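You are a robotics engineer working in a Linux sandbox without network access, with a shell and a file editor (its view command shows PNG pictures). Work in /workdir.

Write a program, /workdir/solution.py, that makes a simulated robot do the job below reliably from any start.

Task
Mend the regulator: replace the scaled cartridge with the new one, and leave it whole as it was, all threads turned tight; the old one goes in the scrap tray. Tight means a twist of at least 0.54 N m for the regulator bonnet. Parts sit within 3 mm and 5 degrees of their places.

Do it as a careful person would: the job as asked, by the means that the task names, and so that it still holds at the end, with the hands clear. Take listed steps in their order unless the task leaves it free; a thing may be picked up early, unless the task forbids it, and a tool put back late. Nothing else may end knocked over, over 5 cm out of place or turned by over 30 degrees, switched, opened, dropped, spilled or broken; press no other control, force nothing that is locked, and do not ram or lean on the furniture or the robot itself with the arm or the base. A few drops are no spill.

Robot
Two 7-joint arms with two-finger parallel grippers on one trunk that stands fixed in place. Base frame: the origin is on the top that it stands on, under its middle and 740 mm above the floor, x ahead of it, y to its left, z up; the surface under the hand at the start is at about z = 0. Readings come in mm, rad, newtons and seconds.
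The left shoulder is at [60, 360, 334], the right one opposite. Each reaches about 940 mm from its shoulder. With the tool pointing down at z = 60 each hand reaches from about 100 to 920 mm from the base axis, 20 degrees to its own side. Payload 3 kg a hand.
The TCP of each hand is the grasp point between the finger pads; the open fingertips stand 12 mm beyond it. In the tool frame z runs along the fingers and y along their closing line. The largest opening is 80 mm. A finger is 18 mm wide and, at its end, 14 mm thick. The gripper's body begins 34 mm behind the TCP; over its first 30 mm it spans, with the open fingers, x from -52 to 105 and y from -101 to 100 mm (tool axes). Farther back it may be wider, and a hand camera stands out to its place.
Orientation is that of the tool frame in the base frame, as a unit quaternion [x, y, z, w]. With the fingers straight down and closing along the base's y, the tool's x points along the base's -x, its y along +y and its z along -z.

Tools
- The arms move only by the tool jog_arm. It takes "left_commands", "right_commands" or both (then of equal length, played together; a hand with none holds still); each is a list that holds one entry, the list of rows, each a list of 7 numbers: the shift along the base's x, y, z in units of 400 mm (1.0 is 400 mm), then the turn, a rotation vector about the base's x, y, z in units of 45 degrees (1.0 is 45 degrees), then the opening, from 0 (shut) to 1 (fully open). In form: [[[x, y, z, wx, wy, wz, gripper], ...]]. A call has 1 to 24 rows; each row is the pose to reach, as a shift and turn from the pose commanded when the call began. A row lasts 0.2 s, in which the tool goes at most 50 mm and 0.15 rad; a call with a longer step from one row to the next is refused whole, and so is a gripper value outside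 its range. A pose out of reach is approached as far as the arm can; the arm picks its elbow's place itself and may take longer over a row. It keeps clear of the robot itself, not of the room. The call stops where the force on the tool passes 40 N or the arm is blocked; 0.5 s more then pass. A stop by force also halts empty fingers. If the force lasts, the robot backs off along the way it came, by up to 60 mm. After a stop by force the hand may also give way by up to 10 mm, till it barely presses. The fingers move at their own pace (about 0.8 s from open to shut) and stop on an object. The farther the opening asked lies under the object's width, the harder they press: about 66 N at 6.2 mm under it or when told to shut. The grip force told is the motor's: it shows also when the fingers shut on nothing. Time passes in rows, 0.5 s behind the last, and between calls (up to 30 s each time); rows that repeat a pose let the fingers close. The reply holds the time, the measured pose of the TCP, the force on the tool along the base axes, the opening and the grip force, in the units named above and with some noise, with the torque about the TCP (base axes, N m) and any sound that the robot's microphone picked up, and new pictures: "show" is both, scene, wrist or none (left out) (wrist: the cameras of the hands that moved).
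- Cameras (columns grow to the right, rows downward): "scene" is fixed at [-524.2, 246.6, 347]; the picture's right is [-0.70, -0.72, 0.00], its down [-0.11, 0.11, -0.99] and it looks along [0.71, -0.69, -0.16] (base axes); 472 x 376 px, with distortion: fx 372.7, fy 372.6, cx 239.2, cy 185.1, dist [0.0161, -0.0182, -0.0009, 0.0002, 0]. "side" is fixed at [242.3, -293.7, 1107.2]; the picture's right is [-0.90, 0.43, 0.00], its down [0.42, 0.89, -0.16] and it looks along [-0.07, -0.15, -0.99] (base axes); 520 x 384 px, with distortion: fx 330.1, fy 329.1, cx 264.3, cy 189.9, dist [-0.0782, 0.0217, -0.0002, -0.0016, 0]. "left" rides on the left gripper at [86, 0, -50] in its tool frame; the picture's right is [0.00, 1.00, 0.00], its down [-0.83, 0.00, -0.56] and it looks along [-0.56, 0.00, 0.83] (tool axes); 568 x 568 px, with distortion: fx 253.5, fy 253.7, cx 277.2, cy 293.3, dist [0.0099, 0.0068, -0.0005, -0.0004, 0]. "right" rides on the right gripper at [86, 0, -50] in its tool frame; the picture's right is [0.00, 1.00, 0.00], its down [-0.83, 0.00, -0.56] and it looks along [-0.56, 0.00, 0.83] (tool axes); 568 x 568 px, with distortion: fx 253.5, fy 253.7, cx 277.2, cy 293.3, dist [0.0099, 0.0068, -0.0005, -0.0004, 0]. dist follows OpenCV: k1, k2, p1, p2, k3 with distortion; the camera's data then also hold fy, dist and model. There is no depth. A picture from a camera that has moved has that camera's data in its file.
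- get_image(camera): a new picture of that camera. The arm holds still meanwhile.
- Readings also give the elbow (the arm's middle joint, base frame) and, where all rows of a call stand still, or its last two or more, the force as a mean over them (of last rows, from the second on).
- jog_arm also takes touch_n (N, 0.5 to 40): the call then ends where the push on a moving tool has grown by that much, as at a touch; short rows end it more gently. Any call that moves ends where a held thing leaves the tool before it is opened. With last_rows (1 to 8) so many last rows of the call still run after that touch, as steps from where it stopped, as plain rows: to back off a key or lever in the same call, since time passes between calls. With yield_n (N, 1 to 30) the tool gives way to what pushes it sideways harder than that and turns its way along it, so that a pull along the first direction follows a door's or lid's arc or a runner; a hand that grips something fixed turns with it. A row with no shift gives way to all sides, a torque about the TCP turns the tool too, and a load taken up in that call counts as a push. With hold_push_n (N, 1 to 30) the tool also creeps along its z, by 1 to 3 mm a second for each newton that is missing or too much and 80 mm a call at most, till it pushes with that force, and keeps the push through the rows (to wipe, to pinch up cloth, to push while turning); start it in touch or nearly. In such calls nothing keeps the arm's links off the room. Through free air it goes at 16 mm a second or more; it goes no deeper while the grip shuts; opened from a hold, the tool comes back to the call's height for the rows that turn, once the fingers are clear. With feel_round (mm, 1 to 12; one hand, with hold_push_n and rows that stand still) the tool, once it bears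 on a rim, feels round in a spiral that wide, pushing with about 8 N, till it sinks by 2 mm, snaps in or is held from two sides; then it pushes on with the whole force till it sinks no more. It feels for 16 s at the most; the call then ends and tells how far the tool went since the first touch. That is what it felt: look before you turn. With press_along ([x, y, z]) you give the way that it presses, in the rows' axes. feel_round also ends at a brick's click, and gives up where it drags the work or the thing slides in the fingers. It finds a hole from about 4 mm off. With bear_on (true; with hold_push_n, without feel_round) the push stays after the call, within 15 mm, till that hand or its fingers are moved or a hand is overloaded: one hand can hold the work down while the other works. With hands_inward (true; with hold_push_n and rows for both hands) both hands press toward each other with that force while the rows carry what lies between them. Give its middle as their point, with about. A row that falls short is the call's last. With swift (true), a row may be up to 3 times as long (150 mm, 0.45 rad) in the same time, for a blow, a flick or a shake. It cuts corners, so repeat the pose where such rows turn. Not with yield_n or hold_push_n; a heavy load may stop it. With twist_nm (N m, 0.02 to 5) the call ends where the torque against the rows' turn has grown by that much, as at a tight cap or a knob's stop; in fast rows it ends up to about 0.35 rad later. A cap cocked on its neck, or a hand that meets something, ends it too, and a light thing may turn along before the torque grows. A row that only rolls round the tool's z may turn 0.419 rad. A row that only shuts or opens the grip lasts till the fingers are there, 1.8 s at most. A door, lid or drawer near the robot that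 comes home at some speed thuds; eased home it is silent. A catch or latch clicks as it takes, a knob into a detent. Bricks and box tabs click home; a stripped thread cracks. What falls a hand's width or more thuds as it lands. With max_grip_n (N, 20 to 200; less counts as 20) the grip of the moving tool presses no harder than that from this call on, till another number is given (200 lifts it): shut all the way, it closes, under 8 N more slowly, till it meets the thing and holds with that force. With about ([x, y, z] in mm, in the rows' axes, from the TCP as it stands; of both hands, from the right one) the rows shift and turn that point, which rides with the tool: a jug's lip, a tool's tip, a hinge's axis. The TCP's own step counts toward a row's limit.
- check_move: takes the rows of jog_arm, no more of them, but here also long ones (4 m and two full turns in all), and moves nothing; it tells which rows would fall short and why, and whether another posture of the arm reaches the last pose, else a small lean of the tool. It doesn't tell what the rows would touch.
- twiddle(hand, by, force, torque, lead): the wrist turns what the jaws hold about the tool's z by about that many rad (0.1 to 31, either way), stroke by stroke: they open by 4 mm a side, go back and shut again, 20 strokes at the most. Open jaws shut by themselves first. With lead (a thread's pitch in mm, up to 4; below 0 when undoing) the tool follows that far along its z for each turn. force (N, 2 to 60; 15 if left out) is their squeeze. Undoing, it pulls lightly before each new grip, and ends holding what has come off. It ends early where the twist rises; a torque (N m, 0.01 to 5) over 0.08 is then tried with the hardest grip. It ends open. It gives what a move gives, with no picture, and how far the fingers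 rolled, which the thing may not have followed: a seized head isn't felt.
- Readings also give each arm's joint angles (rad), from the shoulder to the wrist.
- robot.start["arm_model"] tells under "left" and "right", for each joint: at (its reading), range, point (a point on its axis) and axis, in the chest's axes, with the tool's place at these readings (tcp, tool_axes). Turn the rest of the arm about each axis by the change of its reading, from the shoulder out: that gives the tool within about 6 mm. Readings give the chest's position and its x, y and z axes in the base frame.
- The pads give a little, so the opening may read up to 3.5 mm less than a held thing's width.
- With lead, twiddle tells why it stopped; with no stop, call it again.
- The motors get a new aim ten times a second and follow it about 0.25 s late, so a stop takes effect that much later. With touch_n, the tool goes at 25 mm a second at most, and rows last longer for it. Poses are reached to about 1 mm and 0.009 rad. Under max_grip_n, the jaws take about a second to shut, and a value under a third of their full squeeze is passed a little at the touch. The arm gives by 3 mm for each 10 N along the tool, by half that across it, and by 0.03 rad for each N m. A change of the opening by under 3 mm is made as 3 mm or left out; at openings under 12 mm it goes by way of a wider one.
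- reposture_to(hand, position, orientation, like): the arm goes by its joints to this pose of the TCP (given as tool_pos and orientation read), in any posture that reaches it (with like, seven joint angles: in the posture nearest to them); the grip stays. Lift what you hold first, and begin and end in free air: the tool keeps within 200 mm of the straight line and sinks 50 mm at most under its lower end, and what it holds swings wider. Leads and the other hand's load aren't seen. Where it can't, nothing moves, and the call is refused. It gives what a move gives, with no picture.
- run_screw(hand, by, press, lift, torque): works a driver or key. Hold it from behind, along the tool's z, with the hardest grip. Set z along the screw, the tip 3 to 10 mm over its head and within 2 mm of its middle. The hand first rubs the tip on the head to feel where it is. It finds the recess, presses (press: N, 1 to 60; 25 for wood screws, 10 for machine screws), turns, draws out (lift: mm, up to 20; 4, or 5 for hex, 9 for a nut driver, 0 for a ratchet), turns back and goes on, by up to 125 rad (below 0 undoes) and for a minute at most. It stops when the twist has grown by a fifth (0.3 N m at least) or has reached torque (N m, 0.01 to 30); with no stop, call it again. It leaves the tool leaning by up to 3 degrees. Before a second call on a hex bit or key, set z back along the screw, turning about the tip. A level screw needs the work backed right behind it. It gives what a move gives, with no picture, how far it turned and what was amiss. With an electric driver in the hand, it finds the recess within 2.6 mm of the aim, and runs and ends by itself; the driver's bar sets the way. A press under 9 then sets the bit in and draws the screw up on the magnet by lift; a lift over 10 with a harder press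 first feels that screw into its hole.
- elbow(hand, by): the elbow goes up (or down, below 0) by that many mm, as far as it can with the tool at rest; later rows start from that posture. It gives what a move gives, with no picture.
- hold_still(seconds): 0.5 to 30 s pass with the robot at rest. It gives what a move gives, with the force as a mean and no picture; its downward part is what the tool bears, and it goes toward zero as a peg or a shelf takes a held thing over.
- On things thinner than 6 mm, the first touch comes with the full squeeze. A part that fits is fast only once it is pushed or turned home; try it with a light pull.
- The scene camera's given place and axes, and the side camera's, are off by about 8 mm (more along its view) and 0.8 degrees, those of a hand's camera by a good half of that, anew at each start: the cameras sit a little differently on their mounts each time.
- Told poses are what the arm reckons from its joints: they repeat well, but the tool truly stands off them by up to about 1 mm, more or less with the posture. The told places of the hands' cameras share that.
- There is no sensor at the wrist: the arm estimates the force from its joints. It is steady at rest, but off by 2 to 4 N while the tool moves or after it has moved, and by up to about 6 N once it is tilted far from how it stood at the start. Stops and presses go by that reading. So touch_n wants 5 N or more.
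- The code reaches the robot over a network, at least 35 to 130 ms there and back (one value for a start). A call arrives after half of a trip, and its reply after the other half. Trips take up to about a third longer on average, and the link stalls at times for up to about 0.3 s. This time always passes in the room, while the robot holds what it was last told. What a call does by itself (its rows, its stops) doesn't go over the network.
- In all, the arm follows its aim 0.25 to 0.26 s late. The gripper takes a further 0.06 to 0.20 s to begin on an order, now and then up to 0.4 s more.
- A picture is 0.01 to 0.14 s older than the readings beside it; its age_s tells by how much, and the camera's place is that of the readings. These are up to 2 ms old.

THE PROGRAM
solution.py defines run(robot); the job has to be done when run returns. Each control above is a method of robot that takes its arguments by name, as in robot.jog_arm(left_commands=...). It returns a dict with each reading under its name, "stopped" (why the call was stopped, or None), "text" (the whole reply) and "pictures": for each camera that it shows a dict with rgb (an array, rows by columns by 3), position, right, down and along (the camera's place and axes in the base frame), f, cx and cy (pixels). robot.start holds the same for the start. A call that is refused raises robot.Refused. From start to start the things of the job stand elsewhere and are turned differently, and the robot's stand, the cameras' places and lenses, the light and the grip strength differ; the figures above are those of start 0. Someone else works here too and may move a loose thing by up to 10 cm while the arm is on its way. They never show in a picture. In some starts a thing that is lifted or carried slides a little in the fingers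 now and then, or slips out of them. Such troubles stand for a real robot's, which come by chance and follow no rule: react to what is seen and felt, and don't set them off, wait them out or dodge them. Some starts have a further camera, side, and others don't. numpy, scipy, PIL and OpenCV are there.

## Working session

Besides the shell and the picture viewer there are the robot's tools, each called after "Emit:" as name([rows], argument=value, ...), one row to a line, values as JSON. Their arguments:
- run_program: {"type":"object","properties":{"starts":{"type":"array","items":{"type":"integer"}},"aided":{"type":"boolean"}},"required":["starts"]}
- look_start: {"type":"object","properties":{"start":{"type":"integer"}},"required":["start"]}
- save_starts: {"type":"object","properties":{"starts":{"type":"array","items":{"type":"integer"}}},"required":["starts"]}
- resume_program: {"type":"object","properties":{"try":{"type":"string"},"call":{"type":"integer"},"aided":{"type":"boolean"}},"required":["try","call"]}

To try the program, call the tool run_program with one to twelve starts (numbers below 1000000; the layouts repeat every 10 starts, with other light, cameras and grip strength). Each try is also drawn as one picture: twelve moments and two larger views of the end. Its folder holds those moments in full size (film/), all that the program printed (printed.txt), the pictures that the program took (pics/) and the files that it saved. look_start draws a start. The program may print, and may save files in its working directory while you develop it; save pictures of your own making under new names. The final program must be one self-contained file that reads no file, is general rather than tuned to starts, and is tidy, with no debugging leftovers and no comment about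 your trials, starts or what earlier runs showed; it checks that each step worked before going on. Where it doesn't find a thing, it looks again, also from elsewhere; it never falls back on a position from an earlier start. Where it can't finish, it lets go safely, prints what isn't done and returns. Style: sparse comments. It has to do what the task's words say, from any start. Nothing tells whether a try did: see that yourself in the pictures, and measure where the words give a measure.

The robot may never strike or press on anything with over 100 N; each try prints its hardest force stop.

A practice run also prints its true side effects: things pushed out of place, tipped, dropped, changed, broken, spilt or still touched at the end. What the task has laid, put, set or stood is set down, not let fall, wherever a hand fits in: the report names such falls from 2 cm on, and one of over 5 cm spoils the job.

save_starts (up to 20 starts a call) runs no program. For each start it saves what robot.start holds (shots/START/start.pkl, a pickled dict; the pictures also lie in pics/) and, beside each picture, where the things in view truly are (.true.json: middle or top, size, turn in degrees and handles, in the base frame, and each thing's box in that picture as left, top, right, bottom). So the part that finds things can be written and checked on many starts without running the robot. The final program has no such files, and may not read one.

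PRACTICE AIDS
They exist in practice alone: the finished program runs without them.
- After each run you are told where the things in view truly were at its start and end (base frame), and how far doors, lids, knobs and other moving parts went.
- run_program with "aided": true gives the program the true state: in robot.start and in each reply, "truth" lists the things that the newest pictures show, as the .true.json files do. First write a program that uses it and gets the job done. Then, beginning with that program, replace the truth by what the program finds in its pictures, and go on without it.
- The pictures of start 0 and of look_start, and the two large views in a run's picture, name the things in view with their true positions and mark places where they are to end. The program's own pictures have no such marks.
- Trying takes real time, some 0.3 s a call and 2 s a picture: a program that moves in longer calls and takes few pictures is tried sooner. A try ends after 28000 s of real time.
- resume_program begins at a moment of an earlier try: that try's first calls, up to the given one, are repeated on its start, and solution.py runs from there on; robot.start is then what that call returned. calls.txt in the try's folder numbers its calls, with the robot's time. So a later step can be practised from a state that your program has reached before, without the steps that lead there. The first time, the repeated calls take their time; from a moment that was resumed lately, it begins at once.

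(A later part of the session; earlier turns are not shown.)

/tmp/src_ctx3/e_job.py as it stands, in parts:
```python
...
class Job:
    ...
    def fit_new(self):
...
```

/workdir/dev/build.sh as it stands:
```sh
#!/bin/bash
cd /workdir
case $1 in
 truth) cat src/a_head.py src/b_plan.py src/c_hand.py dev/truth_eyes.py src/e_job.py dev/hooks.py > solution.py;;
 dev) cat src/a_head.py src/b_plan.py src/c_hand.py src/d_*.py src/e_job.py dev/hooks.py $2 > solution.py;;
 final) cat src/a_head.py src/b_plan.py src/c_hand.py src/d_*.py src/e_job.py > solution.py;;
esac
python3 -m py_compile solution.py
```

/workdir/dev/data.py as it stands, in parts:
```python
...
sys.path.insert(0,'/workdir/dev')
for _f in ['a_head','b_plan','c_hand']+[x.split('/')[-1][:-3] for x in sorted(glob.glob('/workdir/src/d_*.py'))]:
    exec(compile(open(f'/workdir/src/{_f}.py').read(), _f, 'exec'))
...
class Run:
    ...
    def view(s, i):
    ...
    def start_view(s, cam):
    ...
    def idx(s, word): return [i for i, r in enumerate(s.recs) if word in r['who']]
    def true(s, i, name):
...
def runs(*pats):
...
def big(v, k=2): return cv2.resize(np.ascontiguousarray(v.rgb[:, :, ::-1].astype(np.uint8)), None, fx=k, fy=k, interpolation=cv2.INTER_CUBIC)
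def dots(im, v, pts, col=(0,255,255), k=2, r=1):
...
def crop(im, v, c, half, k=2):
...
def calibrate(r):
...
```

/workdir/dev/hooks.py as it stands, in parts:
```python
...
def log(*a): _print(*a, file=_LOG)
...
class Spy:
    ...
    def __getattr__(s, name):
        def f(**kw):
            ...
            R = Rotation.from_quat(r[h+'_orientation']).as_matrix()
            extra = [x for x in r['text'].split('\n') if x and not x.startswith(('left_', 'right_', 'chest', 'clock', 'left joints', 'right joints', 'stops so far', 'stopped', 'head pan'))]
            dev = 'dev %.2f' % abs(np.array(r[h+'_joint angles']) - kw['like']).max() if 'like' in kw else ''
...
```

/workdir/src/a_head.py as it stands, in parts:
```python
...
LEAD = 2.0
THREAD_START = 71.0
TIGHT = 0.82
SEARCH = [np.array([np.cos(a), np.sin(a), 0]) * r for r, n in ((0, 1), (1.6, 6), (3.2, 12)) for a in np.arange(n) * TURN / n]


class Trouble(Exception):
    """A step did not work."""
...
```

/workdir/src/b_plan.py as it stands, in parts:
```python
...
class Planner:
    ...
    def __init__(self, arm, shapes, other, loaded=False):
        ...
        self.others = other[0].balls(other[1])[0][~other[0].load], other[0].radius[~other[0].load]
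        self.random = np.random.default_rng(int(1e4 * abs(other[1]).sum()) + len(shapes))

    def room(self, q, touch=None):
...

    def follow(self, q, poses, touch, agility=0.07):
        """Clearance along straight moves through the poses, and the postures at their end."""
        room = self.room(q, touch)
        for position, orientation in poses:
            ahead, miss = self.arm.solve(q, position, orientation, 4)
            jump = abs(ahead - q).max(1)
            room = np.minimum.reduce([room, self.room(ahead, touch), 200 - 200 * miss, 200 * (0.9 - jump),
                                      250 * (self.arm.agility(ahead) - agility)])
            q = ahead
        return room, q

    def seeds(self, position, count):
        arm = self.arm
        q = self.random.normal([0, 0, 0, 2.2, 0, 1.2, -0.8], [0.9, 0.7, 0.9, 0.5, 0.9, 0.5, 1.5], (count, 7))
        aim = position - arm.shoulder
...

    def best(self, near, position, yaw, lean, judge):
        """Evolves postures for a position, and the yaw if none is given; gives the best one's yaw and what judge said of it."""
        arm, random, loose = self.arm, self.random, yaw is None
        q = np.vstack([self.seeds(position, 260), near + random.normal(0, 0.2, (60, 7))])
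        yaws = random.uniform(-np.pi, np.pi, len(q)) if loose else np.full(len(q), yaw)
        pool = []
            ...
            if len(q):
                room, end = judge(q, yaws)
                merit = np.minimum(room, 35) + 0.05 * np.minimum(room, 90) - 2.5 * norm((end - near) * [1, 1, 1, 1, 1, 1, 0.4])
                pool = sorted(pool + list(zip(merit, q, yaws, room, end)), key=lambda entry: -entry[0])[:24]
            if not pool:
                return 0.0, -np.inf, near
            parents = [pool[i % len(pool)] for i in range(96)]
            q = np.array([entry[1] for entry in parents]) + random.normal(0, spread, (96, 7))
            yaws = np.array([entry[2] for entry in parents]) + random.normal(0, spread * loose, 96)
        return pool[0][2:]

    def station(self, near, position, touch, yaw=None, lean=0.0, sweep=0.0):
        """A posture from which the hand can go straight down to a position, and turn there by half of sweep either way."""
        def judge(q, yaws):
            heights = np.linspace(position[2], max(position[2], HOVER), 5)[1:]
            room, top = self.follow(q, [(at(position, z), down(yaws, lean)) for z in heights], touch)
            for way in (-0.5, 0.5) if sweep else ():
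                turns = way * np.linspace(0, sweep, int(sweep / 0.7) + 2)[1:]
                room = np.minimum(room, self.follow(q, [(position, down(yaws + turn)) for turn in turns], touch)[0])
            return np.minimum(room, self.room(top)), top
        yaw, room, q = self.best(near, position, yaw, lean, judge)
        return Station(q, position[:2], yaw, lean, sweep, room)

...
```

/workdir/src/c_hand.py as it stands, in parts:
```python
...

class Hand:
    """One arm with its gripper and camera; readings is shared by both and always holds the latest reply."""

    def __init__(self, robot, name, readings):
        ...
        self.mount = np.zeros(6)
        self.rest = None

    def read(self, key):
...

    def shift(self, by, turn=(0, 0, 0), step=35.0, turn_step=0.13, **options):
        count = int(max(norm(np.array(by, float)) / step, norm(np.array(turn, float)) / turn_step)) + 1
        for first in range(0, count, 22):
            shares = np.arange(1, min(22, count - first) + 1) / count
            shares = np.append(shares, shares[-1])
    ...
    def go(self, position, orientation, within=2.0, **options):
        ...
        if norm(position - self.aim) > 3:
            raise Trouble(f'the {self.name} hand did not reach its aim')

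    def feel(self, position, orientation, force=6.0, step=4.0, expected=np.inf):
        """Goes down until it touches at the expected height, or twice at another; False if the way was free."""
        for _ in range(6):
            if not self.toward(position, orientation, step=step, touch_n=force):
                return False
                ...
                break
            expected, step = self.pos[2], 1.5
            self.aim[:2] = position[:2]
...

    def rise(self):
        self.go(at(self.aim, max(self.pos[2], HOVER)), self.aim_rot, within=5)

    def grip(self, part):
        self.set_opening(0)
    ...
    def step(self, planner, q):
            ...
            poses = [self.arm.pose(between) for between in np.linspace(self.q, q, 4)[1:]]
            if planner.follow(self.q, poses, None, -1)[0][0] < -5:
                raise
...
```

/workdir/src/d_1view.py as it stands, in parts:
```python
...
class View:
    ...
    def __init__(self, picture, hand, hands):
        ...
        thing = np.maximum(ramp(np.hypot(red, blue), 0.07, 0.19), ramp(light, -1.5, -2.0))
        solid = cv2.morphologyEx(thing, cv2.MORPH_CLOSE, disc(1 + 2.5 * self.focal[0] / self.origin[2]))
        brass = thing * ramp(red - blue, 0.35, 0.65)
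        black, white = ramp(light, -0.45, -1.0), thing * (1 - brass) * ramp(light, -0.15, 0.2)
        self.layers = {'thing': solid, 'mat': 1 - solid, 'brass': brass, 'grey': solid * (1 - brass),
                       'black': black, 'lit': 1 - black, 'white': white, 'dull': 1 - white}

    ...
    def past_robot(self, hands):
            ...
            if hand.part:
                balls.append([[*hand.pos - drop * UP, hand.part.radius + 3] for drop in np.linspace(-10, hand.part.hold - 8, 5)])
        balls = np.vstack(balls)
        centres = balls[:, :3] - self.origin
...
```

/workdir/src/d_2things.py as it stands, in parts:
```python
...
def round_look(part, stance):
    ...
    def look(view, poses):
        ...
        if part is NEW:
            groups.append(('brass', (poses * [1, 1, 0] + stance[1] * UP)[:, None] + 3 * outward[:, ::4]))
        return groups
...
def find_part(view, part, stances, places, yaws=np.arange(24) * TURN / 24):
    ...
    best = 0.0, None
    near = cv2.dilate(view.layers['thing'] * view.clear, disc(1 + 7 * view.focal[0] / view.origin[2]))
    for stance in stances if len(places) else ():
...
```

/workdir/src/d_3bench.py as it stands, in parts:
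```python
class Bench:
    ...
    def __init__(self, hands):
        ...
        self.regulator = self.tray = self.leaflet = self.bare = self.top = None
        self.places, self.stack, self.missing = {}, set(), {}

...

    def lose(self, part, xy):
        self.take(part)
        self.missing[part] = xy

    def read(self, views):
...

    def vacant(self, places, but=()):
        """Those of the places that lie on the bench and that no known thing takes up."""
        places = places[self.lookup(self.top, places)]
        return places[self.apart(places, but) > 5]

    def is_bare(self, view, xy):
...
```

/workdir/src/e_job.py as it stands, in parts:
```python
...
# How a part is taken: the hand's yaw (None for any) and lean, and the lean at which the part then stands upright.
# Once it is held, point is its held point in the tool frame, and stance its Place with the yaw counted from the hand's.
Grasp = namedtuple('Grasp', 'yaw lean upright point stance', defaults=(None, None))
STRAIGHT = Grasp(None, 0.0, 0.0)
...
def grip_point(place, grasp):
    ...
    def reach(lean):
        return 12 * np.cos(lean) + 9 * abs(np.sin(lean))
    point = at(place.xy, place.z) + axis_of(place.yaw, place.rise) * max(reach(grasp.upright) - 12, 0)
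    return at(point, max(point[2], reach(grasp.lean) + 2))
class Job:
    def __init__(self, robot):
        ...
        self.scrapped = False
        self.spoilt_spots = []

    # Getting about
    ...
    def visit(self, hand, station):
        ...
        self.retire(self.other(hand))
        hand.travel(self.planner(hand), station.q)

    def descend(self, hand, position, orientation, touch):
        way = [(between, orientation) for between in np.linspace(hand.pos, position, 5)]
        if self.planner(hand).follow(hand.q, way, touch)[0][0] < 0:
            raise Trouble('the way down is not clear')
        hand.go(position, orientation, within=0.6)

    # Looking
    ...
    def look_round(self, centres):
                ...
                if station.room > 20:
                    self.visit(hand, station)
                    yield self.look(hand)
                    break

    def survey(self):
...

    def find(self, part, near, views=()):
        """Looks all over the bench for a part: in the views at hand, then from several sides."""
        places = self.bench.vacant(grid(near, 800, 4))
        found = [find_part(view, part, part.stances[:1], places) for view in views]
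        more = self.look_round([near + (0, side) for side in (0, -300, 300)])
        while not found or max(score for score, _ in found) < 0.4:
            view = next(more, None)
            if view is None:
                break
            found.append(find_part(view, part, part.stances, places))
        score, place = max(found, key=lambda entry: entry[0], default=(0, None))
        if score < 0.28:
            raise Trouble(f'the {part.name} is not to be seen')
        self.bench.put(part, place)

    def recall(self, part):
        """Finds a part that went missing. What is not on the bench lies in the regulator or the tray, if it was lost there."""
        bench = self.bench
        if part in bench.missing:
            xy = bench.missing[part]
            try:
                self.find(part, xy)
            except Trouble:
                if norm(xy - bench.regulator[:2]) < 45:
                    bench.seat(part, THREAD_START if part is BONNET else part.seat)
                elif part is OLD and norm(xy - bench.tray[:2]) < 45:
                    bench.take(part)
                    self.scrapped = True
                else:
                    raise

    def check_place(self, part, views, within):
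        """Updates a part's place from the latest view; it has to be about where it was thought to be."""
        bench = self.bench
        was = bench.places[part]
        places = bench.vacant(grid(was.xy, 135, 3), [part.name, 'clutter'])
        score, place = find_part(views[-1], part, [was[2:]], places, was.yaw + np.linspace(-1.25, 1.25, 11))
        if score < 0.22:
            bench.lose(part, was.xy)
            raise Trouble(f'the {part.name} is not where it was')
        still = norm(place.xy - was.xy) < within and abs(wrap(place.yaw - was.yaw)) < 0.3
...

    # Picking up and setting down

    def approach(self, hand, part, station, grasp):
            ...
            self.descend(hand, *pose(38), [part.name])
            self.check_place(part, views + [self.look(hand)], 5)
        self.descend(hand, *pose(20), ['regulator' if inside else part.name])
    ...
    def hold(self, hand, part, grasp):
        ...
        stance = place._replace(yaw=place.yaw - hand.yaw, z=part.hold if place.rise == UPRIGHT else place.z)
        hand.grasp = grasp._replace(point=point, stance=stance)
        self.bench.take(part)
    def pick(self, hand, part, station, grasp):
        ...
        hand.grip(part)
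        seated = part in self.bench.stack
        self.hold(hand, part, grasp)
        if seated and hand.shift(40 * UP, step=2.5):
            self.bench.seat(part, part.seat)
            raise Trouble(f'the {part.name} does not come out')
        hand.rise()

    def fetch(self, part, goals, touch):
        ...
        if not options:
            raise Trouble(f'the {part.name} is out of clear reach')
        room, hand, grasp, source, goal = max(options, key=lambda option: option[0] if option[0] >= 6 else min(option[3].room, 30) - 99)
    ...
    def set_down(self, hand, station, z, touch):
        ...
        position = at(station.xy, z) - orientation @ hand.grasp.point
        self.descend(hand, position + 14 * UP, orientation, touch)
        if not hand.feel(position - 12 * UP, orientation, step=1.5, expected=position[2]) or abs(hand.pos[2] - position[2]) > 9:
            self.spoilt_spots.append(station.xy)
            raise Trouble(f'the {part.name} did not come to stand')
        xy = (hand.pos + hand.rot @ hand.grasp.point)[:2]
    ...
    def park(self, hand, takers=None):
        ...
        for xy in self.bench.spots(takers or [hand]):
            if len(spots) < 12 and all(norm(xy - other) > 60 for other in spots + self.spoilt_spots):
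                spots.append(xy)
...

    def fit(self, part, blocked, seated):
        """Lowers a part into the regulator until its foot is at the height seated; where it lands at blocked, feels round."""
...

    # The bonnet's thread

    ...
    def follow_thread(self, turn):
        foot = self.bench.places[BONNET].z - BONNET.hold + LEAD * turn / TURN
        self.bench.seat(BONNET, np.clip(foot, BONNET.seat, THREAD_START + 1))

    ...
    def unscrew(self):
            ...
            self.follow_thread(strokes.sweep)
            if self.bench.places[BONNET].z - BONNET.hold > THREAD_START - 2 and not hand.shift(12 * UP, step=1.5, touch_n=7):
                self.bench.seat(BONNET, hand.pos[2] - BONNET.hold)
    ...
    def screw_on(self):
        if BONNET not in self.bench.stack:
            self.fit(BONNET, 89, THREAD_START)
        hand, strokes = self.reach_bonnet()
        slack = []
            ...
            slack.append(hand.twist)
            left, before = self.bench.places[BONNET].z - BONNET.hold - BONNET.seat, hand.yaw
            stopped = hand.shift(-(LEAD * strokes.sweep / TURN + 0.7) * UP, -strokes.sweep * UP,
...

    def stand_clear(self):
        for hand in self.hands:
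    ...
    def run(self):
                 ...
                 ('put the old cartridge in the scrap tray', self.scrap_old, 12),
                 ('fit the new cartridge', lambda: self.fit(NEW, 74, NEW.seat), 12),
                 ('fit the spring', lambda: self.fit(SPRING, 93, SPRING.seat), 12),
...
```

```bash
cd /workdir; cat > /tmp/c3.py <<'E'
import sys; sys.path.insert(0,'/workdir/dev')
from data import *
ims=[]
for r in runs('012*'):
    L=[l for l in open(r.d+'/log.txt') if 'head pan' not in l]
    calibrate(r); k=0
    for a,b in zip(L,L[1:]):
        if 'approach PIC' in a and 'find_part' in b:
            s=float(re.search(r'cartridge ([\d.]+)',b).group(1)); i=int(re.search(r'p(\d+) ',a).group(1))-1
            if s<0.5 and k<2:
                k+=1
                v=r.view(i); t=r.true(i,'new'); c=np.array(t['centre'])
                pose=np.array([[c[0],c[1],0]])
                im=big(v,2); g=round_look(NEW,NEW.stances[0])(v,pose)
                print(r.n,i,s,[(l,round(float(v.sample(v.layers[l],v.project(p)).mean()),2),round(float(v.sample(v.clear,v.project(p)).mean()),2)) for l,p in g])
                for (l,p),col in zip(g,[(0,0,255),(255,0,0),(0,255,255),(255,0,255)]): dots(im,v,p,col,r=2)
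                ims.append(crop(im,v,c,170))
while len(ims)%4: ims.append(ims[0]*0)
cv2.imwrite('view/a.png',np.vstack([np.hstack(ims[i:i+4]) for i in range(0,len(ims),4)]))
E
python3 /tmp/c3.py
```

```text
25 10 0.4 [('thing', 1.0, 1.0), ('grey', 0.71, 1.0), ('mat', 0.51, 1.0), ('brass', 1.0, 1.0)]
25 13 0.44 [('thing', 1.0, 1.0), ('grey', 0.7, 1.0), ('mat', 0.59, 1.0), ('brass', 1.0, 1.0)]
43 12 0.26 [('thing', 1.0, 1.0), ('grey', 1.0, 1.0), ('mat', 0.89, 1.0), ('brass', 0.0, 1.0)]
43 15 0.3 [('thing', 0.99, 1.0), ('grey', 1.0, 1.0), ('mat', 0.85, 1.0), ('brass', 0.0, 1.0)]
45 10 0.41 [('thing', 1.0, 1.0), ('grey', 0.71, 1.0), ('mat', 0.52, 1.0), ('brass', 1.0, 1.0)]
46 12 0.24 [('thing', 1.0, 1.0), ('grey', 0.92, 1.0), ('mat', 0.91, 1.0), ('brass', 0.08, 1.0)]
46 15 0.26 [('thing', 1.0, 1.0), ('grey', 0.95, 1.0), ('mat', 0.9, 1.0), ('brass', 0.07, 1.0)]
```

View /workdir/view/a.png

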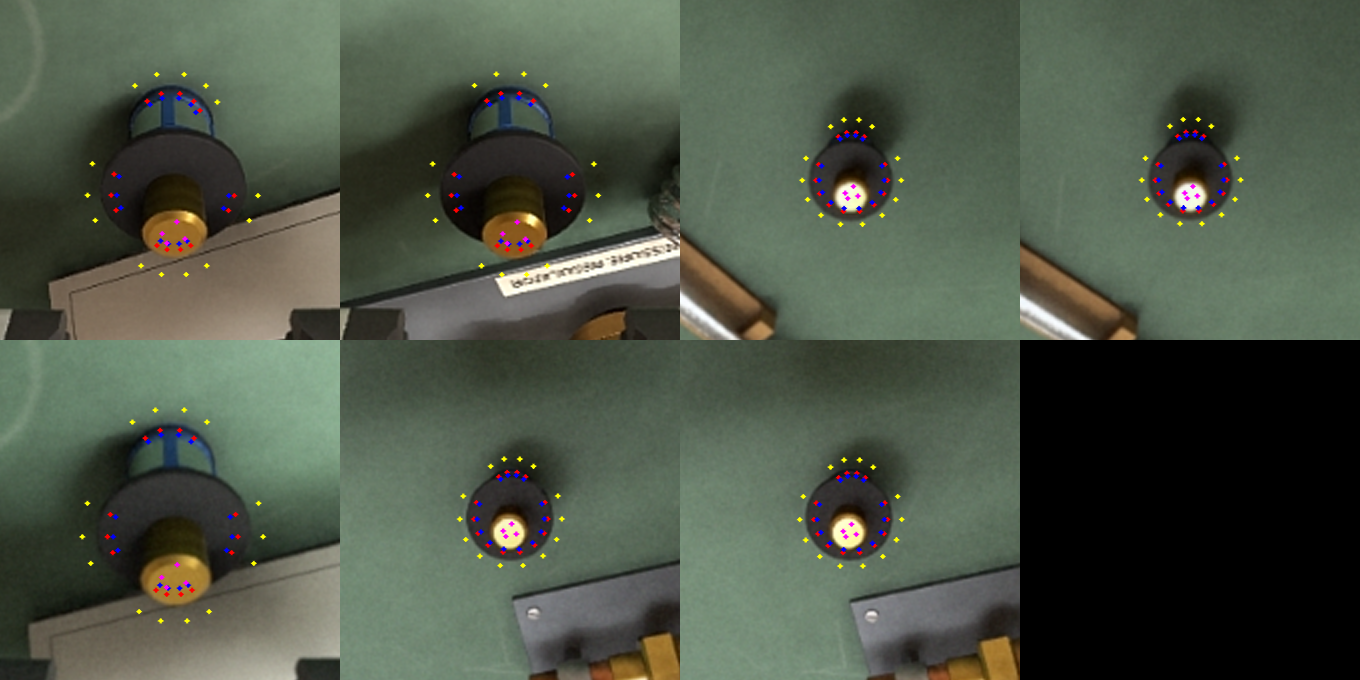

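```bash
cd /workdir; cp -r src /tmp/src_ctx4; cat > /tmp/ed1.py <<'E'
import re
def sub(f, a, b, n=1):
    s=open(f).read(); assert s.count(a)>=1, (f,a); assert n!=1 or s.count(a)==1, (f,a,s.count(a)); open(f,'w').write(s.replace(a,b))
A,B,C,D1,D2,D3,J=['/workdir/src/'+x for x in 'a_head.py b_plan.py c_hand.py d_1view.py d_2things.py d_3bench.py e_job.py'.split()]
E
cat > /tmp/e.py <<'E'
exec(open('/tmp/ed1.py').read())
sub(A,"TIGHT = 0.82\n","TIGHT = 0.82\nLIGHT, FIRM = 6.0, 32.0\nFINGERTIP = 12.0\nRANDOM = np.random.default_rng(0)\n")
sub(B,"        self.random = np.random.default_rng(int(1e4 * abs(other[1]).sum()) + len(shapes))\n","")
sub(B,"self.random.","RANDOM.",0)
sub(B,"arm, random, loose = self.arm, self.random, yaw is None","arm, loose = self.arm, yaw is None")
sub(B,"random.normal","RANDOM.normal",0); sub(B,"random.uniform","RANDOM.uniform",0)
sub(B,'''    def follow(self, q, poses, touch, agility=0.07):
        """Clearance along straight moves through the poses, and the postures at their end."""
        room = self.room(q, touch)
        for position, orientation in poses:
            ahead, miss = self.arm.solve(q, position, orientation, 4)
            jump = abs(ahead - q).max(1)
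            room = np.minimum.reduce([room, self.room(ahead, touch), 200 - 200 * miss, 200 * (0.9 - jump),
                                      250 * (self.arm.agility(ahead) - agility)])
            q = ahead
        return room, q
''','''    def follow(self, q, poses, touch):
        """Clearance and ease of straight moves through the poses, and the postures at their end."""
        room, ease = self.room(q, touch), np.inf
        for position, orientation in poses:
            ahead, miss = self.arm.solve(q, position, orientation, 4)
            room = np.minimum(room, self.room(ahead, touch))
            ease = np.minimum(ease, np.min([200 - 200 * miss, 130 - 200 * abs(ahead - q).max(1), 250 * self.arm.agility(ahead) - 18], 0))
            q = ahead
        return room, ease, q
''')
sub(B,'''        def judge(q, yaws):
            heights = np.linspace(position[2], max(position[2], HOVER), 5)[1:]
            room, top = self.follow(q, [(at(position, z), down(yaws, lean)) for z in heights], touch)
            for way in (-0.5, 0.5) if sweep else ():
                turns = way * np.linspace(0, sweep, int(sweep / 0.7) + 2)[1:]
                room = np.minimum(room, self.follow(q, [(position, down(yaws + turn)) for turn in turns], touch)[0])
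            return np.minimum(room, self.room(top)), top
        yaw, room, q = self.best(near, position, yaw, lean, judge)
''','''        def judge(q, yaws):
            *rooms, bottom = self.follow(q, [(between, down(yaws, lean)) for between in np.linspace(top, position, 5)[1:]], touch)
            for way in (-0.5, 0.5) if sweep else ():
                turns = way * np.linspace(0, sweep, int(sweep / 0.7) + 2)[1:]
                rooms += self.follow(bottom, [(position, down(yaws + turn)) for turn in turns], touch)[:2]
            return np.min([self.room(q), *rooms], 0)
        top = at(position, max(position[2], HOVER))
        q, yaw, room = self.best(near, top, yaw, lean, judge)
''')
sub(B,'''gives the best one's yaw and what judge said of it."""''','''gives the best one with its yaw and its room by judge."""''')
sub(B,'''                room, end = judge(q, yaws)
                merit = np.minimum(room, 35) + 0.05 * np.minimum(room, 90) - 2.5 * norm((end - near) * [1, 1, 1, 1, 1, 1, 0.4])
                pool = sorted(pool + list(zip(merit, q, yaws, room, end)), key=lambda entry: -entry[0])[:24]
            if not pool:
                return 0.0, -np.inf, near
''','''                room = judge(q, yaws)
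                merit = np.minimum(room, 35) + 0.05 * np.minimum(room, 90) - 2.5 * norm((q - near) * [1, 1, 1, 1, 1, 1, 0.4])
                pool = sorted(pool + list(zip(merit, q, yaws, room)), key=lambda entry: -entry[0])[:24]
            if not pool:
                return near, 0.0, -np.inf
''')
sub(B,"return pool[0][2:]","return pool[0][1:]")

sub(C,'''class Hand:''','''class Cramped(Trouble):
    """The arm fell short of a pose."""


class Hand:''')
sub(C,"        self.rest = None\n","        self.rest = self.perch = None\n")
sub(C,'''turn_step=0.13, **options):
        count = int(max(norm(np.array(by, float)) / step, norm(np.array(turn, float)) / turn_step)) + 1
        for first in range(0, count, 22):
''','''turn_step=0.13, touch=None, **options):
        by, turn, slack = np.array(by, float), np.array(turn, float), self.force
        count = int(max(norm(by) / step, norm(turn) / turn_step)) + 1
        for first in range(0, count, 22):
            if touch:
                options['touch_n'] = float(np.clip(touch - (slack - self.force) @ unit(by), 5, touch))
''')
sub(C,"raise Trouble(f'the {self.name} hand did not reach its aim')","raise Cramped(f'the {self.name} hand did not reach its aim')")
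sub(C,"force=6.0, step=4.0","force=LIGHT, step=4.0")
sub(C,"step=step, touch_n=force","step=step, touch=force")
sub(C,"expected, step = self.pos[2], 1.5","expected, step = self.pos[2], 1.3")
sub(C,'''    def rise(self):
        self.go(at(self.aim, max(self.pos[2], HOVER)), self.aim_rot, within=5)

''','')
sub(C,"planner.follow(self.q, poses, None, -1)[0][0]","planner.follow(self.q, poses, None)[0][0]")

sub(D1,"'black': black, 'lit'","'shiny': np.maximum(brass, ramp(self.rgb[..., 0], 225, 245)), 'black': black, 'lit'")
sub(D1,'''                balls.append([[*hand.pos - drop * UP, hand.part.radius + 3] for drop in np.linspace(-10, hand.part.hold - 8, 5)])
''','''                along = np.linspace(8, hand.part.height - 8, 5)[:, None] - hand.part.hold
                balls.append(np.c_[hand.pos + (hand.grasp.point + along * hand.grasp.axis) @ hand.rot.T, np.full(5, hand.part.radius + 5)])
''')
sub(D2,"groups.append(('brass',","groups.append(('shiny',")

sub(D3,"self.places, self.stack, self.missing = {}, set(), {}","self.places, self.stack, self.missing = {}, set(), {}")
sub(D3,'''    def lose(self, part, xy):
        self.take(part)
        self.missing[part] = xy
''','''    def foot(self, part):
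        return self.places[part].z - part.hold if part in self.stack else np.inf

    def lose(self, part, xy):
        """A part that is lost over the regulator counts as standing high on it."""
        self.take(part)
        if norm(xy - self.regulator[:2]) < 45:
            self.seat(part, part.seat + 30)
        self.missing[part] = xy
''')
sub(D3,'''    def vacant(self, places, but=()):
        """Those of the places that lie on the bench and that no known thing takes up."""
        places = places[self.lookup(self.top, places)]
        return places[self.apart(places, but) > 5]
''','''    def in_sight(self, view, places, part):
        """Those of the places on the bench that no known thing but the part takes up or hides from the view."""
        known = union(*(shape for name, shape in self.shapes.items() if name not in (part.name, 'clutter')))
        cells, free = np.insert(self.cells[self.top], 2, 15, -1), self.top.copy()
        free[self.top] = known(cells + np.linspace(0, 0.6, 14)[:, None, None] * (view.origin - cells)).min(0) > 0
        return places[self.lookup(free, places)]
''')

sub(J,"# Once it is held, point is its held point in the tool frame, and stance its Place with the yaw counted from the hand's.\nGrasp = namedtuple('Grasp', 'yaw lean upright point stance', defaults=(None, None))",
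 "# Once it is held: its held point and its axis in the tool frame, and its Place with the yaw counted from the hand's.\nGrasp = namedtuple('Grasp', 'yaw lean upright point axis stance', defaults=(None,) * 3)")
sub(J,"return 12 * np.cos(lean)","return FINGERTIP * np.cos(lean)")
sub(J,"max(reach(grasp.upright) - 12, 0)","max(reach(grasp.upright) - FINGERTIP, 0)")
sub(J,"        self.spoilt_spots = []\n","        self.tried_spots, self.doubts = [], []\n")
sub(J,'''        hand.travel(self.planner(hand), station.q)

''','''        hand.travel(self.planner(hand), station.q)
        hand.perch = hand.q

''')
sub(J,'''        hand.go(position, orientation, within=0.6)
''','''        hand.go(position, orientation, within=0.6, touch=13)

    def rise(self, hand):
        """Straight up, or by the joints where the arm is too cramped for that."""
        try:
            if hand.pos[2] < HOVER - 5:
                hand.go(at(hand.aim, HOVER), hand.aim_rot, within=5)
        except Cramped:
            hand.travel(self.planner(hand), hand.perch)
''')
sub(J,"hand.rise()","self.rise(hand)",0)
s=open(J).read()
a=s.index("    def find(self, part, near, views=()):"); b=s.index("    # Picking up and setting down")
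s=s[:a]+'''    def find(self, part, near, views=()):
        """Looks all over the bench for a part: in the views at hand, then from several sides."""
        bench, places = self.bench, grid(near, 800, 4).reshape(-1, 2)
        for doubt in self.doubts:
            places = places[norm(places - doubt) > 20]
        found = [find_part(view, part, part.stances[:1], bench.in_sight(view, places, part)) for view in views]
        more = self.look_round([near + (0, side) for side in (0, -300, 300)])
        while not found or max(score for score, _ in found) < 0.42:
            view = next(more, None)
            if view is None:
                break
            found.append(find_part(view, part, part.stances, bench.in_sight(view, places, part)))
        score, place = max(found, key=lambda entry: entry[0], default=(0, None))
        if score < 0.28:
            self.doubts.clear()
            raise Trouble(f'the {part.name} is not to be seen')
        bench.put(part, place)

    def probe(self, part, press=False):
        """Feels with shut fingers whether and how high a part stands in the regulator, and may press it home."""
        hand, top = self.main, at(self.bench.regulator, part.seat + part.height + FINGERTIP)
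        station = self.station(hand, top, ['regulator'])
        hand.set_opening(0)
        self.visit(hand, station)
        if hand.feel(top - 8 * UP, down(station.yaw), step=3, expected=top[2]):
            if press:
                hand.go(hand.pos + 2 * UP, down(station.yaw))
                hand.feel(top - 17 * UP, down(station.yaw), FIRM, 1.3, top[2])
            self.bench.seat(part, part.seat + max(hand.pos[2] - top[2], 0))
        else:
            self.bench.take(part)
            self.bench.missing[part] = top[:2]
        self.rise(hand)

    def recall(self, part):
        """Finds a part that went missing. An old cartridge that was lost over the tray and is not on the bench lies in the tray."""
        bench = self.bench
        if part in bench.missing and part in bench.stack:
            self.probe(part)
        if part in bench.missing:
            try:
                self.find(part, bench.missing[part])
            except Trouble:
                if part is not OLD or norm(bench.missing[part] - bench.tray[:2]) > 80:
                    raise
                self.scrapped = True

    def doubt(self, part, why):
        xy = self.bench.places[part].xy
        self.doubts.append(xy)
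        self.bench.lose(part, xy)
        return Trouble(f'the {part.name} is {why}')

    def check_place(self, part, views, within):
        """Updates a part's place from the latest view; it has to be about where it was thought to be."""
        bench = self.bench
        was = bench.places[part]
        places = bench.in_sight(views[-1], grid(was.xy, 135, 3), part)
        score, place = find_part(views[-1], part, [was[2:]], places, was.yaw + np.linspace(-1.25, 1.25, 11))
        still = place and norm(place.xy - was.xy) < within and abs(wrap(place.yaw - was.yaw)) < 0.3
        if score < (0.2 if still else 0.33):
            raise self.doubt(part, 'not where it was')
        pose, _ = trace(views if still else views[-1:], round_rim(part, place[2:], 72), np.r_[place.xy, place.yaw], 'thing', (5, 3, 2))
        bench.put(part, place._replace(xy=pose[:2], yaw=0.0 if place.rise == UPRIGHT else pose[2]))
        if not still:
            raise Trouble(f'the {part.name} has been moved')

'''+s[b:]
open(J,'w').write(s)
sub(J,"self.check_place(part, views + [self.look(hand)], 5)","self.check_place(part, views + [self.look(hand)], 8)")
sub(J,"hand.grasp = grasp._replace(point=point, stance=stance)","hand.grasp = grasp._replace(point=point, axis=axis_of(place.yaw, place.rise) @ hand.rot, stance=stance)")
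sub(J,'''        seated = part in self.bench.stack
        self.hold(hand, part, grasp)
        if seated and hand.shift(40 * UP, step=2.5):
            self.bench.seat(part, part.seat)
''','''        foot = self.bench.foot(part)
        self.hold(hand, part, grasp)
        if foot < np.inf and hand.shift(40 * UP, step=2.5):
            hand.lost = part
            hand.set_opening(part.opening)
''')
sub(J,"            raise Trouble(f'the {part.name} is out of clear reach')","            raise self.doubt(part, 'out of clear reach')")
sub(J,'''        self.descend(hand, position + 14 * UP, orientation, touch)
        if not hand.feel(position - 12 * UP, orientation, step=1.5, expected=position[2]) or abs(hand.pos[2] - position[2]) > 9:
            self.spoilt_spots.append(station.xy)
''','''        self.descend(hand, position + 18 * UP, orientation, touch)
        if not hand.feel(position - 12 * UP, orientation, step=1.5, expected=position[2]) or hand.pos[2] > position[2] + 14:
''')
sub(J,"spots + self.spoilt_spots","spots + self.tried_spots")
sub(J,'''        self.visit(hand, station)
        if not self.bench.is_bare(self.look(hand), station.xy):
            self.spoilt_spots.append(station.xy)
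''','''        self.tried_spots.append(station.xy)
        self.visit(hand, station)
        if not self.bench.is_bare(self.look(hand), station.xy):
''')
s=open(J).read()
a=s.index("    def fit(self"); b=s.index("    # The bonnet's thread")
s=s[:a]+'''    def fit(self, part, blocked, seated, force=LIGHT):
        """Lowers a part into the regulator until its foot is at the height seated; where it lands at blocked, feels round."""
        self.recall(part)
        if self.bench.foot(part) < seated + 4:
            return
        foot = at(self.bench.regulator, seated)
        hand, station = self.fetch(part, foot[None], ['regulator'])
        self.visit(hand, station)
        orientation = down(station.yaw, station.lean)
        home = foot + part.hold * UP - orientation @ hand.grasp.point
        self.descend(hand, home + (blocked - seated + 15) * UP, orientation, ['regulator'])
        for offset in SEARCH:
            hand.go(at(home + offset, hand.pos[2]), orientation, within=0.5)
            hand.feel(home + offset - (8 + force / 3) * UP, orientation, force, 1.5, home[2])
            # A part that has slid in the fingers hangs lower, so that the hand stops higher.
            if hand.pos[2] - home[2] < min(blocked - seated - 3.5, 16):
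                self.bench.seat(part, seated)
                hand.set_opening(part.opening)
                self.rise(hand)
                return
            hand.shift(4 * UP)
        raise Trouble(f'the {part.name} does not go in')

'''+s[b:]
open(J,'w').write(s)
sub(J,"foot = self.bench.places[BONNET].z - BONNET.hold + LEAD * turn / TURN\n        self.bench.seat(BONNET, np.clip(foot, BONNET.seat, THREAD_START + 1))",
      "self.bench.seat(BONNET, np.clip(self.bench.foot(BONNET) + LEAD * turn / TURN, BONNET.seat, THREAD_START + 1))")
sub(J,"if self.bench.places[BONNET].z - BONNET.hold > THREAD_START - 2 and not hand.shift(12 * UP, step=1.5, touch_n=7):","if self.bench.foot(BONNET) > THREAD_START - 2 and not hand.shift(12 * UP, step=1.5, touch=7):")
sub(J,"        if BONNET not in self.bench.stack:\n            self.fit(BONNET, 89, THREAD_START)\n","        self.fit(BONNET, 89, THREAD_START)\n")
sub(J,"self.bench.places[BONNET].z - BONNET.hold - BONNET.seat, hand.yaw","self.bench.foot(BONNET) - BONNET.seat, hand.yaw")
sub(J,'''    def stand_clear(self):''','''    def fit_new(self):
        self.fit(NEW, 74, NEW.seat, FIRM)
        self.probe(NEW, press=True)
        if self.bench.foot(NEW) > NEW.seat + 2:
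            raise Trouble('the new cartridge does not go home')

    def stand_clear(self):''')
sub(J,"lambda: self.fit(NEW, 74, NEW.seat)","self.fit_new")
E
python3 /tmp/e.py && sed -i "s/('left_', 'right_', 'chest'/('head ', 'left_', 'right_', 'chest'/" dev/hooks.py && dev/build.sh dev && cat /tmp/mock.py | head -70
```

```text
# smoke test: replays the survey of an old run, then moves ideally
import sys, os, glob, pickle, numpy as np
os.chdir('/tmp'); os.makedirs('mk',exist_ok=True); os.chdir('mk')
exec(open('/workdir/solution.py').read())
d='/workdir/runs/011_start31'
start=pickle.load(open(d+'/p00.pkl','rb')); P=[pickle.load(open(d+'/p%02d.pkl'%i,'rb')) for i in range(1,5)]
class R:
    Refused=KeyError
    def __init__(s): s.start=start
job=Job(R())
for p in P:
    job.hands[0].readings.update(p['read']); h=job.hands[p['cam']=='left']
    job.views.append(View(p['pic'],h,job.hands))
for h in job.hands: h.rest=h.q
SPY.append(type('S',(),{'n':0}))
import time; t=time.time()
job.survey(); _print(job.bench.places, time.time()-t)
st,job.main=job.choose_main(); _print(st, time.time()-t)
job.pick=lambda *a: _print('pick',a[0].name,a[2].room,a[3])
for p in (BONNET,SPRING): job.bench.take(p)
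_print(job.fetch(OLD,job.tray_places(),['tray'])[1], time.time()-t)
job.bench.take(OLD)
_print(job.fetch(NEW,at(job.bench.regulator,38)[None],['regulator'])[1], time.time()-t)
for part in (NEW,SPRING,BONNET):
  for yaw in (0,1.5,3,4.5):
    job.bench.put(part,Place(np.array([260.,100]),yaw,*part.stances[1]))
    job.park=lambda *a: None
    try: _print(part.name,yaw,job.fetch(part,at(job.bench.regulator,part.seat)[None],['regulator'])[1].room, time.time()-t)
    except Trouble as e: _print(e)
    job.bench.take(part)
```

```bash
cd /workdir; cat > /tmp/e.py <<'E'
exec(open('/tmp/ed1.py').read())
sub(B,"""            ease = np.minimum(ease, np.min([200 - 200 * miss, 130 - 200 * abs(ahead - q).max(1), 250 * self.arm.agility(ahead) - 18], 0))
""","""            jump = abs(ahead - q)[:, :6].max(1)
            ease = np.minimum(ease, np.min([200 - 200 * miss, 130 - 200 * jump, 250 * self.arm.agility(ahead) - 18], 0))
""")
E
python3 /tmp/e.py; dev/build.sh dev; time python3 /tmp/mock.py 2>&1 | tail -22; grep -E 'find_part|station' /tmp/mk/log.txt | head -24
```

```text
pick left 21.59272234944376 Grasp(yaw=4.641592653589793, lean=-0.3, upright=1.1207963267948966, point=None, axis=None, stance=None)
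new cartridge 1.5 62.77565458343233 24.154855728149414
pick right 24.913386671439163 Grasp(yaw=6.141592653589793, lean=-0.3, upright=1.1207963267948966, point=None, axis=None, stance=None)
new cartridge 3 45.5803800883711 25.23171854019165
pick left 30.68159274081571 Grasp(yaw=4.5, lean=0.5, upright=-0.9207963267948966, point=None, axis=None, stance=None)
new cartridge 4.5 51.964651862795364 29.4993257522583
pick left 13.236940691553997 Grasp(yaw=3.141592653589793, lean=0.0, upright=1.5707963267948966, point=None, axis=None, stance=None)
spring 0 19.26120113201746 37.41574311256409
pick left 22.14884783743265 Grasp(yaw=4.641592653589793, lean=-0.3, upright=1.2707963267948965, point=None, axis=None, stance=None)
spring 1.5 59.53052185847386 38.20813345909119
pick right 23.281116180537403 Grasp(yaw=6.141592653589793, lean=-0.3, upright=1.2707963267948965, point=None, axis=None, stance=None)
spring 3 51.03229220221334 39.31562304496765
pick left 29.459196391576747 Grasp(yaw=4.5, lean=0.5, upright=-1.0707963267948966, point=None, axis=None, stance=None)
spring 4.5 36.68481796976218 43.297654151916504
pick left 12.463922736587733 Grasp(yaw=3.141592653589793, lean=-0.3, upright=1.4807963267948965, point=None, axis=None, stance=None)
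bonnet 0 36.00925489282049 50.55063247680664
pick left 22.243229686416566 Grasp(yaw=4.641592653589793, lean=-0.3, upright=1.4807963267948965, point=None, axis=None, stance=None)
bonnet 1.5 35.65807658860564 51.36437249183655
pick right 23.350619655160912 Grasp(yaw=6.141592653589793, lean=-0.3, upright=1.4807963267948965, point=None, axis=None, stance=None)
bonnet 3 33.301700586900125 52.520962715148926
pick left 31.298017236298662 Grasp(yaw=4.5, lean=0.5, upright=-1.2807963267948965, point=None, axis=None, stance=None)
bonnet 4.5 38.75918630727341 56.46131992340088
   # find_part new cartridge 0.35 [ 336.   -387.      0.      1.57]
   # find_part new cartridge 0.06 [620.   280.     0.     1.57]
   # find_part new cartridge 0.27 [ 330.   -389.      0.      1.57]
   # find_part new cartridge 0.45 [190.   -94.     0.     1.57]
   # find_part new cartridge 0.76 [195.   -93.     0.     1.57]
   # find_part new cartridge 0.26 [ 357.   -369.      0.      1.57]
   # station r [ 300. -152.  121.] yaw 1.94 lean 0.00 sweep 2.6 room 29
   # station l [ 300. -152.  121.] yaw 2.79 lean 0.00 sweep 2.6 room 29
   # station l [ 300.  -152.    91.5] yaw -3.47 lean 0.00 sweep 0.0 room 83
   # station l [ 116.  -644.    57.5] yaw 0.00 lean 0.00 sweep 0.0 room -inf
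   # station l [ 116.  -619.    57.5] yaw 0.00 lean 0.00 sweep 0.0 room -inf
   # station l [ 116.  -669.    57.5] yaw 0.00 lean 0.00 sweep 0.0 room -inf
   # station l [ 128.  -644.    57.5] yaw 0.00 lean 0.00 sweep 0.0 room -inf
   # station l [ 104.  -644.    57.5] yaw 0.00 lean 0.00 sweep 0.0 room -inf
   # station r [ 300.  -152.    91.5] yaw 3.29 lean 0.00 sweep 0.0 room 35
   # station r [ 116.  -644.    57.5] yaw -1.02 lean 0.00 sweep 0.0 room 25
   # station r [ 116.  -619.    57.5] yaw 0.75 lean 0.00 sweep 0.0 room 5
   # station r [ 116.  -669.    57.5] yaw 0.67 lean 0.00 sweep 0.0 room 42
   # station l [195.  -93.   53.5] yaw -0.21 lean 0.00 sweep 0.0 room 40
   # station l [ 300.  -152.    91.5] yaw 0.09 lean 0.00 sweep 0.0 room 86
   # station l [261.31 100.    22.2 ] yaw 3.14 lean -0.30 sweep 0.0 room 12
   # station l [ 300.  -152.    91.5] yaw 2.96 lean 1.12 sweep 0.0 room 63
   # station r [261.31 100.    22.2 ] yaw 3.14 lean -0.30 sweep 0.0 room 12
   # station r [ 300.  -152.    91.5] yaw -0.60 lean 1.12 sweep 0.0 room 43
real	0m57.259s
user	0m57.274s
sys	0m0.169s
```

```bash
cd /workdir; cat > /tmp/c4.py <<'E'
import sys; sys.path.insert(0,'/workdir/dev')
from data import *
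for r in runs('011*','012*'):
    calibrate(r); H=list(r.hands.values()); b=Bench(H)
    V=[r.start_view(c) for c in ('right','left')]+[r.view(i) for i in r.idx('survey')][:4]
    b.read(V)
    for p in (OLD,SPRING,BONNET): b.seat(p,p.seat)
    P=grid(b.regulator,800,4).reshape(-1,2); S=[b.in_sight(v,P,NEW) for v in V]
    out=[]
    for mode in range(3):
        T=[];F=[]
        for v,pl in zip(V,S):
            br=v.layers['brass']; gl=ramp(v.rgb[...,0],225,245)
            v.layers['shiny']=[br,np.maximum(br,gl),np.maximum(br,gl*cv2.dilate(br,disc(1+7*v.focal[0]/v.origin[2])))][mode]
            d=norm(pl-r.new)
            T.append(find_part(v,NEW,NEW.stances[:1],pl[d<20])[0]); F.append(find_part(v,NEW,NEW.stances[:1],pl[d>35])[0])
        out.append('T %.2f %.2f F %.2f'%(*sorted(T)[::-1][:2],max(F)))
    print(r.n,' | '.join(out),flush=True)
E
time python3 /tmp/c4.py
```

```text
22 T 0.79 0.54 F 0.25 | T 0.79 0.54 F 0.27 | T 0.79 0.54 F 0.25
23 T 0.54 0.39 F 0.23 | T 0.54 0.39 F 0.31 | T 0.54 0.39 F 0.23
24 T 0.69 0.67 F 0.30 | T 0.90 0.69 F 0.30 | T 0.69 0.67 F 0.30
25 T 0.78 0.75 F 0.25 | T 0.78 0.75 F 0.32 | T 0.78 0.75 F 0.25
26 T 0.79 0.67 F 0.22 | T 0.79 0.67 F 0.22 | T 0.79 0.67 F 0.22
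27 T 0.73 0.63 F 0.34 | T 0.73 0.63 F 0.34 | T 0.73 0.63 F 0.34
28 T 0.60 0.60 F 0.25 | T 0.60 0.60 F 0.25 | T 0.60 0.60 F 0.25
29 T 0.97 0.72 F 0.22 | T 0.97 0.90 F 0.22 | T 0.97 0.72 F 0.22
30 T 0.65 0.43 F 0.24 | T 0.96 0.78 F 0.30 | T 0.71 0.65 F 0.24
31 T 0.76 0.45 F 0.26 | T 0.76 0.45 F 0.35 | T 0.76 0.45 F 0.26
33 T 0.59 0.53 F 0.20 | T 0.59 0.58 F 0.28 | T 0.59 0.58 F 0.20
37 T 0.73 0.65 F 0.31 | T 0.73 0.65 F 0.31 | T 0.73 0.65 F 0.31
22 T 0.79 0.48 F 0.23 | T 0.79 0.48 F 0.27 | T 0.79 0.48 F 0.23
25 T 0.77 0.75 F 0.25 | T 0.77 0.75 F 0.32 | T 0.77 0.75 F 0.25
40 T 0.64 0.61 F 0.24 | T 1.00 0.87 F 0.30 | T 0.81 0.70 F 0.24
41 T 0.73 0.47 F 0.25 | T 0.73 0.47 F 0.32 | T 0.73 0.47 F 0.25
42 T 0.55 0.50 F 0.26 | T 0.55 0.50 F 0.35 | T 0.55 0.50 F 0.26
43 T 0.57 0.47 F 0.23 | T 0.57 0.47 F 0.23 | T 0.57 0.47 F 0.23
44 T 0.86 0.83 F 0.31 | T 0.86 0.83 F 0.31 | T 0.86 0.83 F 0.31
45 T 0.70 0.62 F 0.24 | T 0.70 0.62 F 0.24 | T 0.70 0.62 F 0.24
46 T 0.71 0.44 F 0.21 | T 0.85 0.71 F 0.21 | T 0.83 0.71 F 0.21
47 T 0.79 0.71 F 0.34 | T 0.79 0.71 F 0.34 | T 0.79 0.71 F 0.34
48 T 0.89 0.72 F 0.25 | T 0.90 0.88 F 0.28 | T 0.90 0.72 F 0.25
49 T 0.58 0.52 F 0.24 | T 0.58 0.52 F 0.24 | T 0.58 0.52 F 0.24
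real	2m32.762s
user	2m32.889s
sys	0m0.672s
```

```bash
cd /workdir; grep -n "shiny" src/*.py
```

```text
src/d_1view.py:44:                       'shiny': np.maximum(brass, ramp(self.rgb[..., 0], 225, 245)), 'black': black, 'lit': 1 - black, 'white': white, 'dull': 1 - white}
src/d_2things.py:73:            groups.append(('shiny', (poses * [1, 1, 0] + stance[1] * UP)[:, None] + 3 * outward[:, ::4]))
```

```bash
cd /workdir; cat > /tmp/e.py <<'E'
exec(open('/tmp/ed1.py').read())
sub(D1,"'shiny': np.maximum(brass, ramp(self.rgb[..., 0], 225, 245)), ","")
sub(D1,'''        solid = cv2.morphologyEx(thing, cv2.MORPH_CLOSE, disc(1 + 2.5 * self.focal[0] / self.origin[2]))
        brass = thing * ramp(red - blue, 0.35, 0.65)
''','''        self.scale = self.focal[0] / self.origin[2]
        solid = cv2.morphologyEx(thing, cv2.MORPH_CLOSE, disc(1 + 2.5 * self.scale))
        brass, glare = thing * ramp(red - blue, 0.35, 0.65), ramp(self.rgb[..., 0], 225, 245)
        brass = np.maximum(brass, glare * cv2.dilate(brass, disc(1 + 7 * self.scale)))
''')
sub(D2,"'shiny'","'brass'")
sub(D2,"disc(1 + 7 * view.focal[0] / view.origin[2])","disc(1 + 7 * view.scale)")
sub(J,"for score, _ in found) < 0.42","for score, _ in found) < 0.45")
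E
python3 /tmp/e.py; dev/build.sh dev; python3 /tmp/c3.py
```

```text
25 10 0.4 [('thing', 1.0, 1.0), ('grey', 0.71, 1.0), ('mat', 0.51, 1.0), ('brass', 1.0, 1.0)]
25 13 0.44 [('thing', 1.0, 1.0), ('grey', 0.7, 1.0), ('mat', 0.59, 1.0), ('brass', 1.0, 1.0)]
43 12 0.26 [('thing', 1.0, 1.0), ('grey', 0.99, 1.0), ('mat', 0.89, 1.0), ('brass', 0.84, 1.0)]
43 15 0.3 [('thing', 0.99, 1.0), ('grey', 0.99, 1.0), ('mat', 0.85, 1.0), ('brass', 0.74, 1.0)]
45 10 0.41 [('thing', 1.0, 1.0), ('grey', 0.71, 1.0), ('mat', 0.52, 1.0), ('brass', 1.0, 1.0)]
46 12 0.24 [('thing', 1.0, 1.0), ('grey', 0.92, 1.0), ('mat', 0.91, 1.0), ('brass', 0.99, 1.0)]
46 15 0.26 [('thing', 1.0, 1.0), ('grey', 0.95, 1.0), ('mat', 0.9, 1.0), ('brass', 0.96, 1.0)]
```

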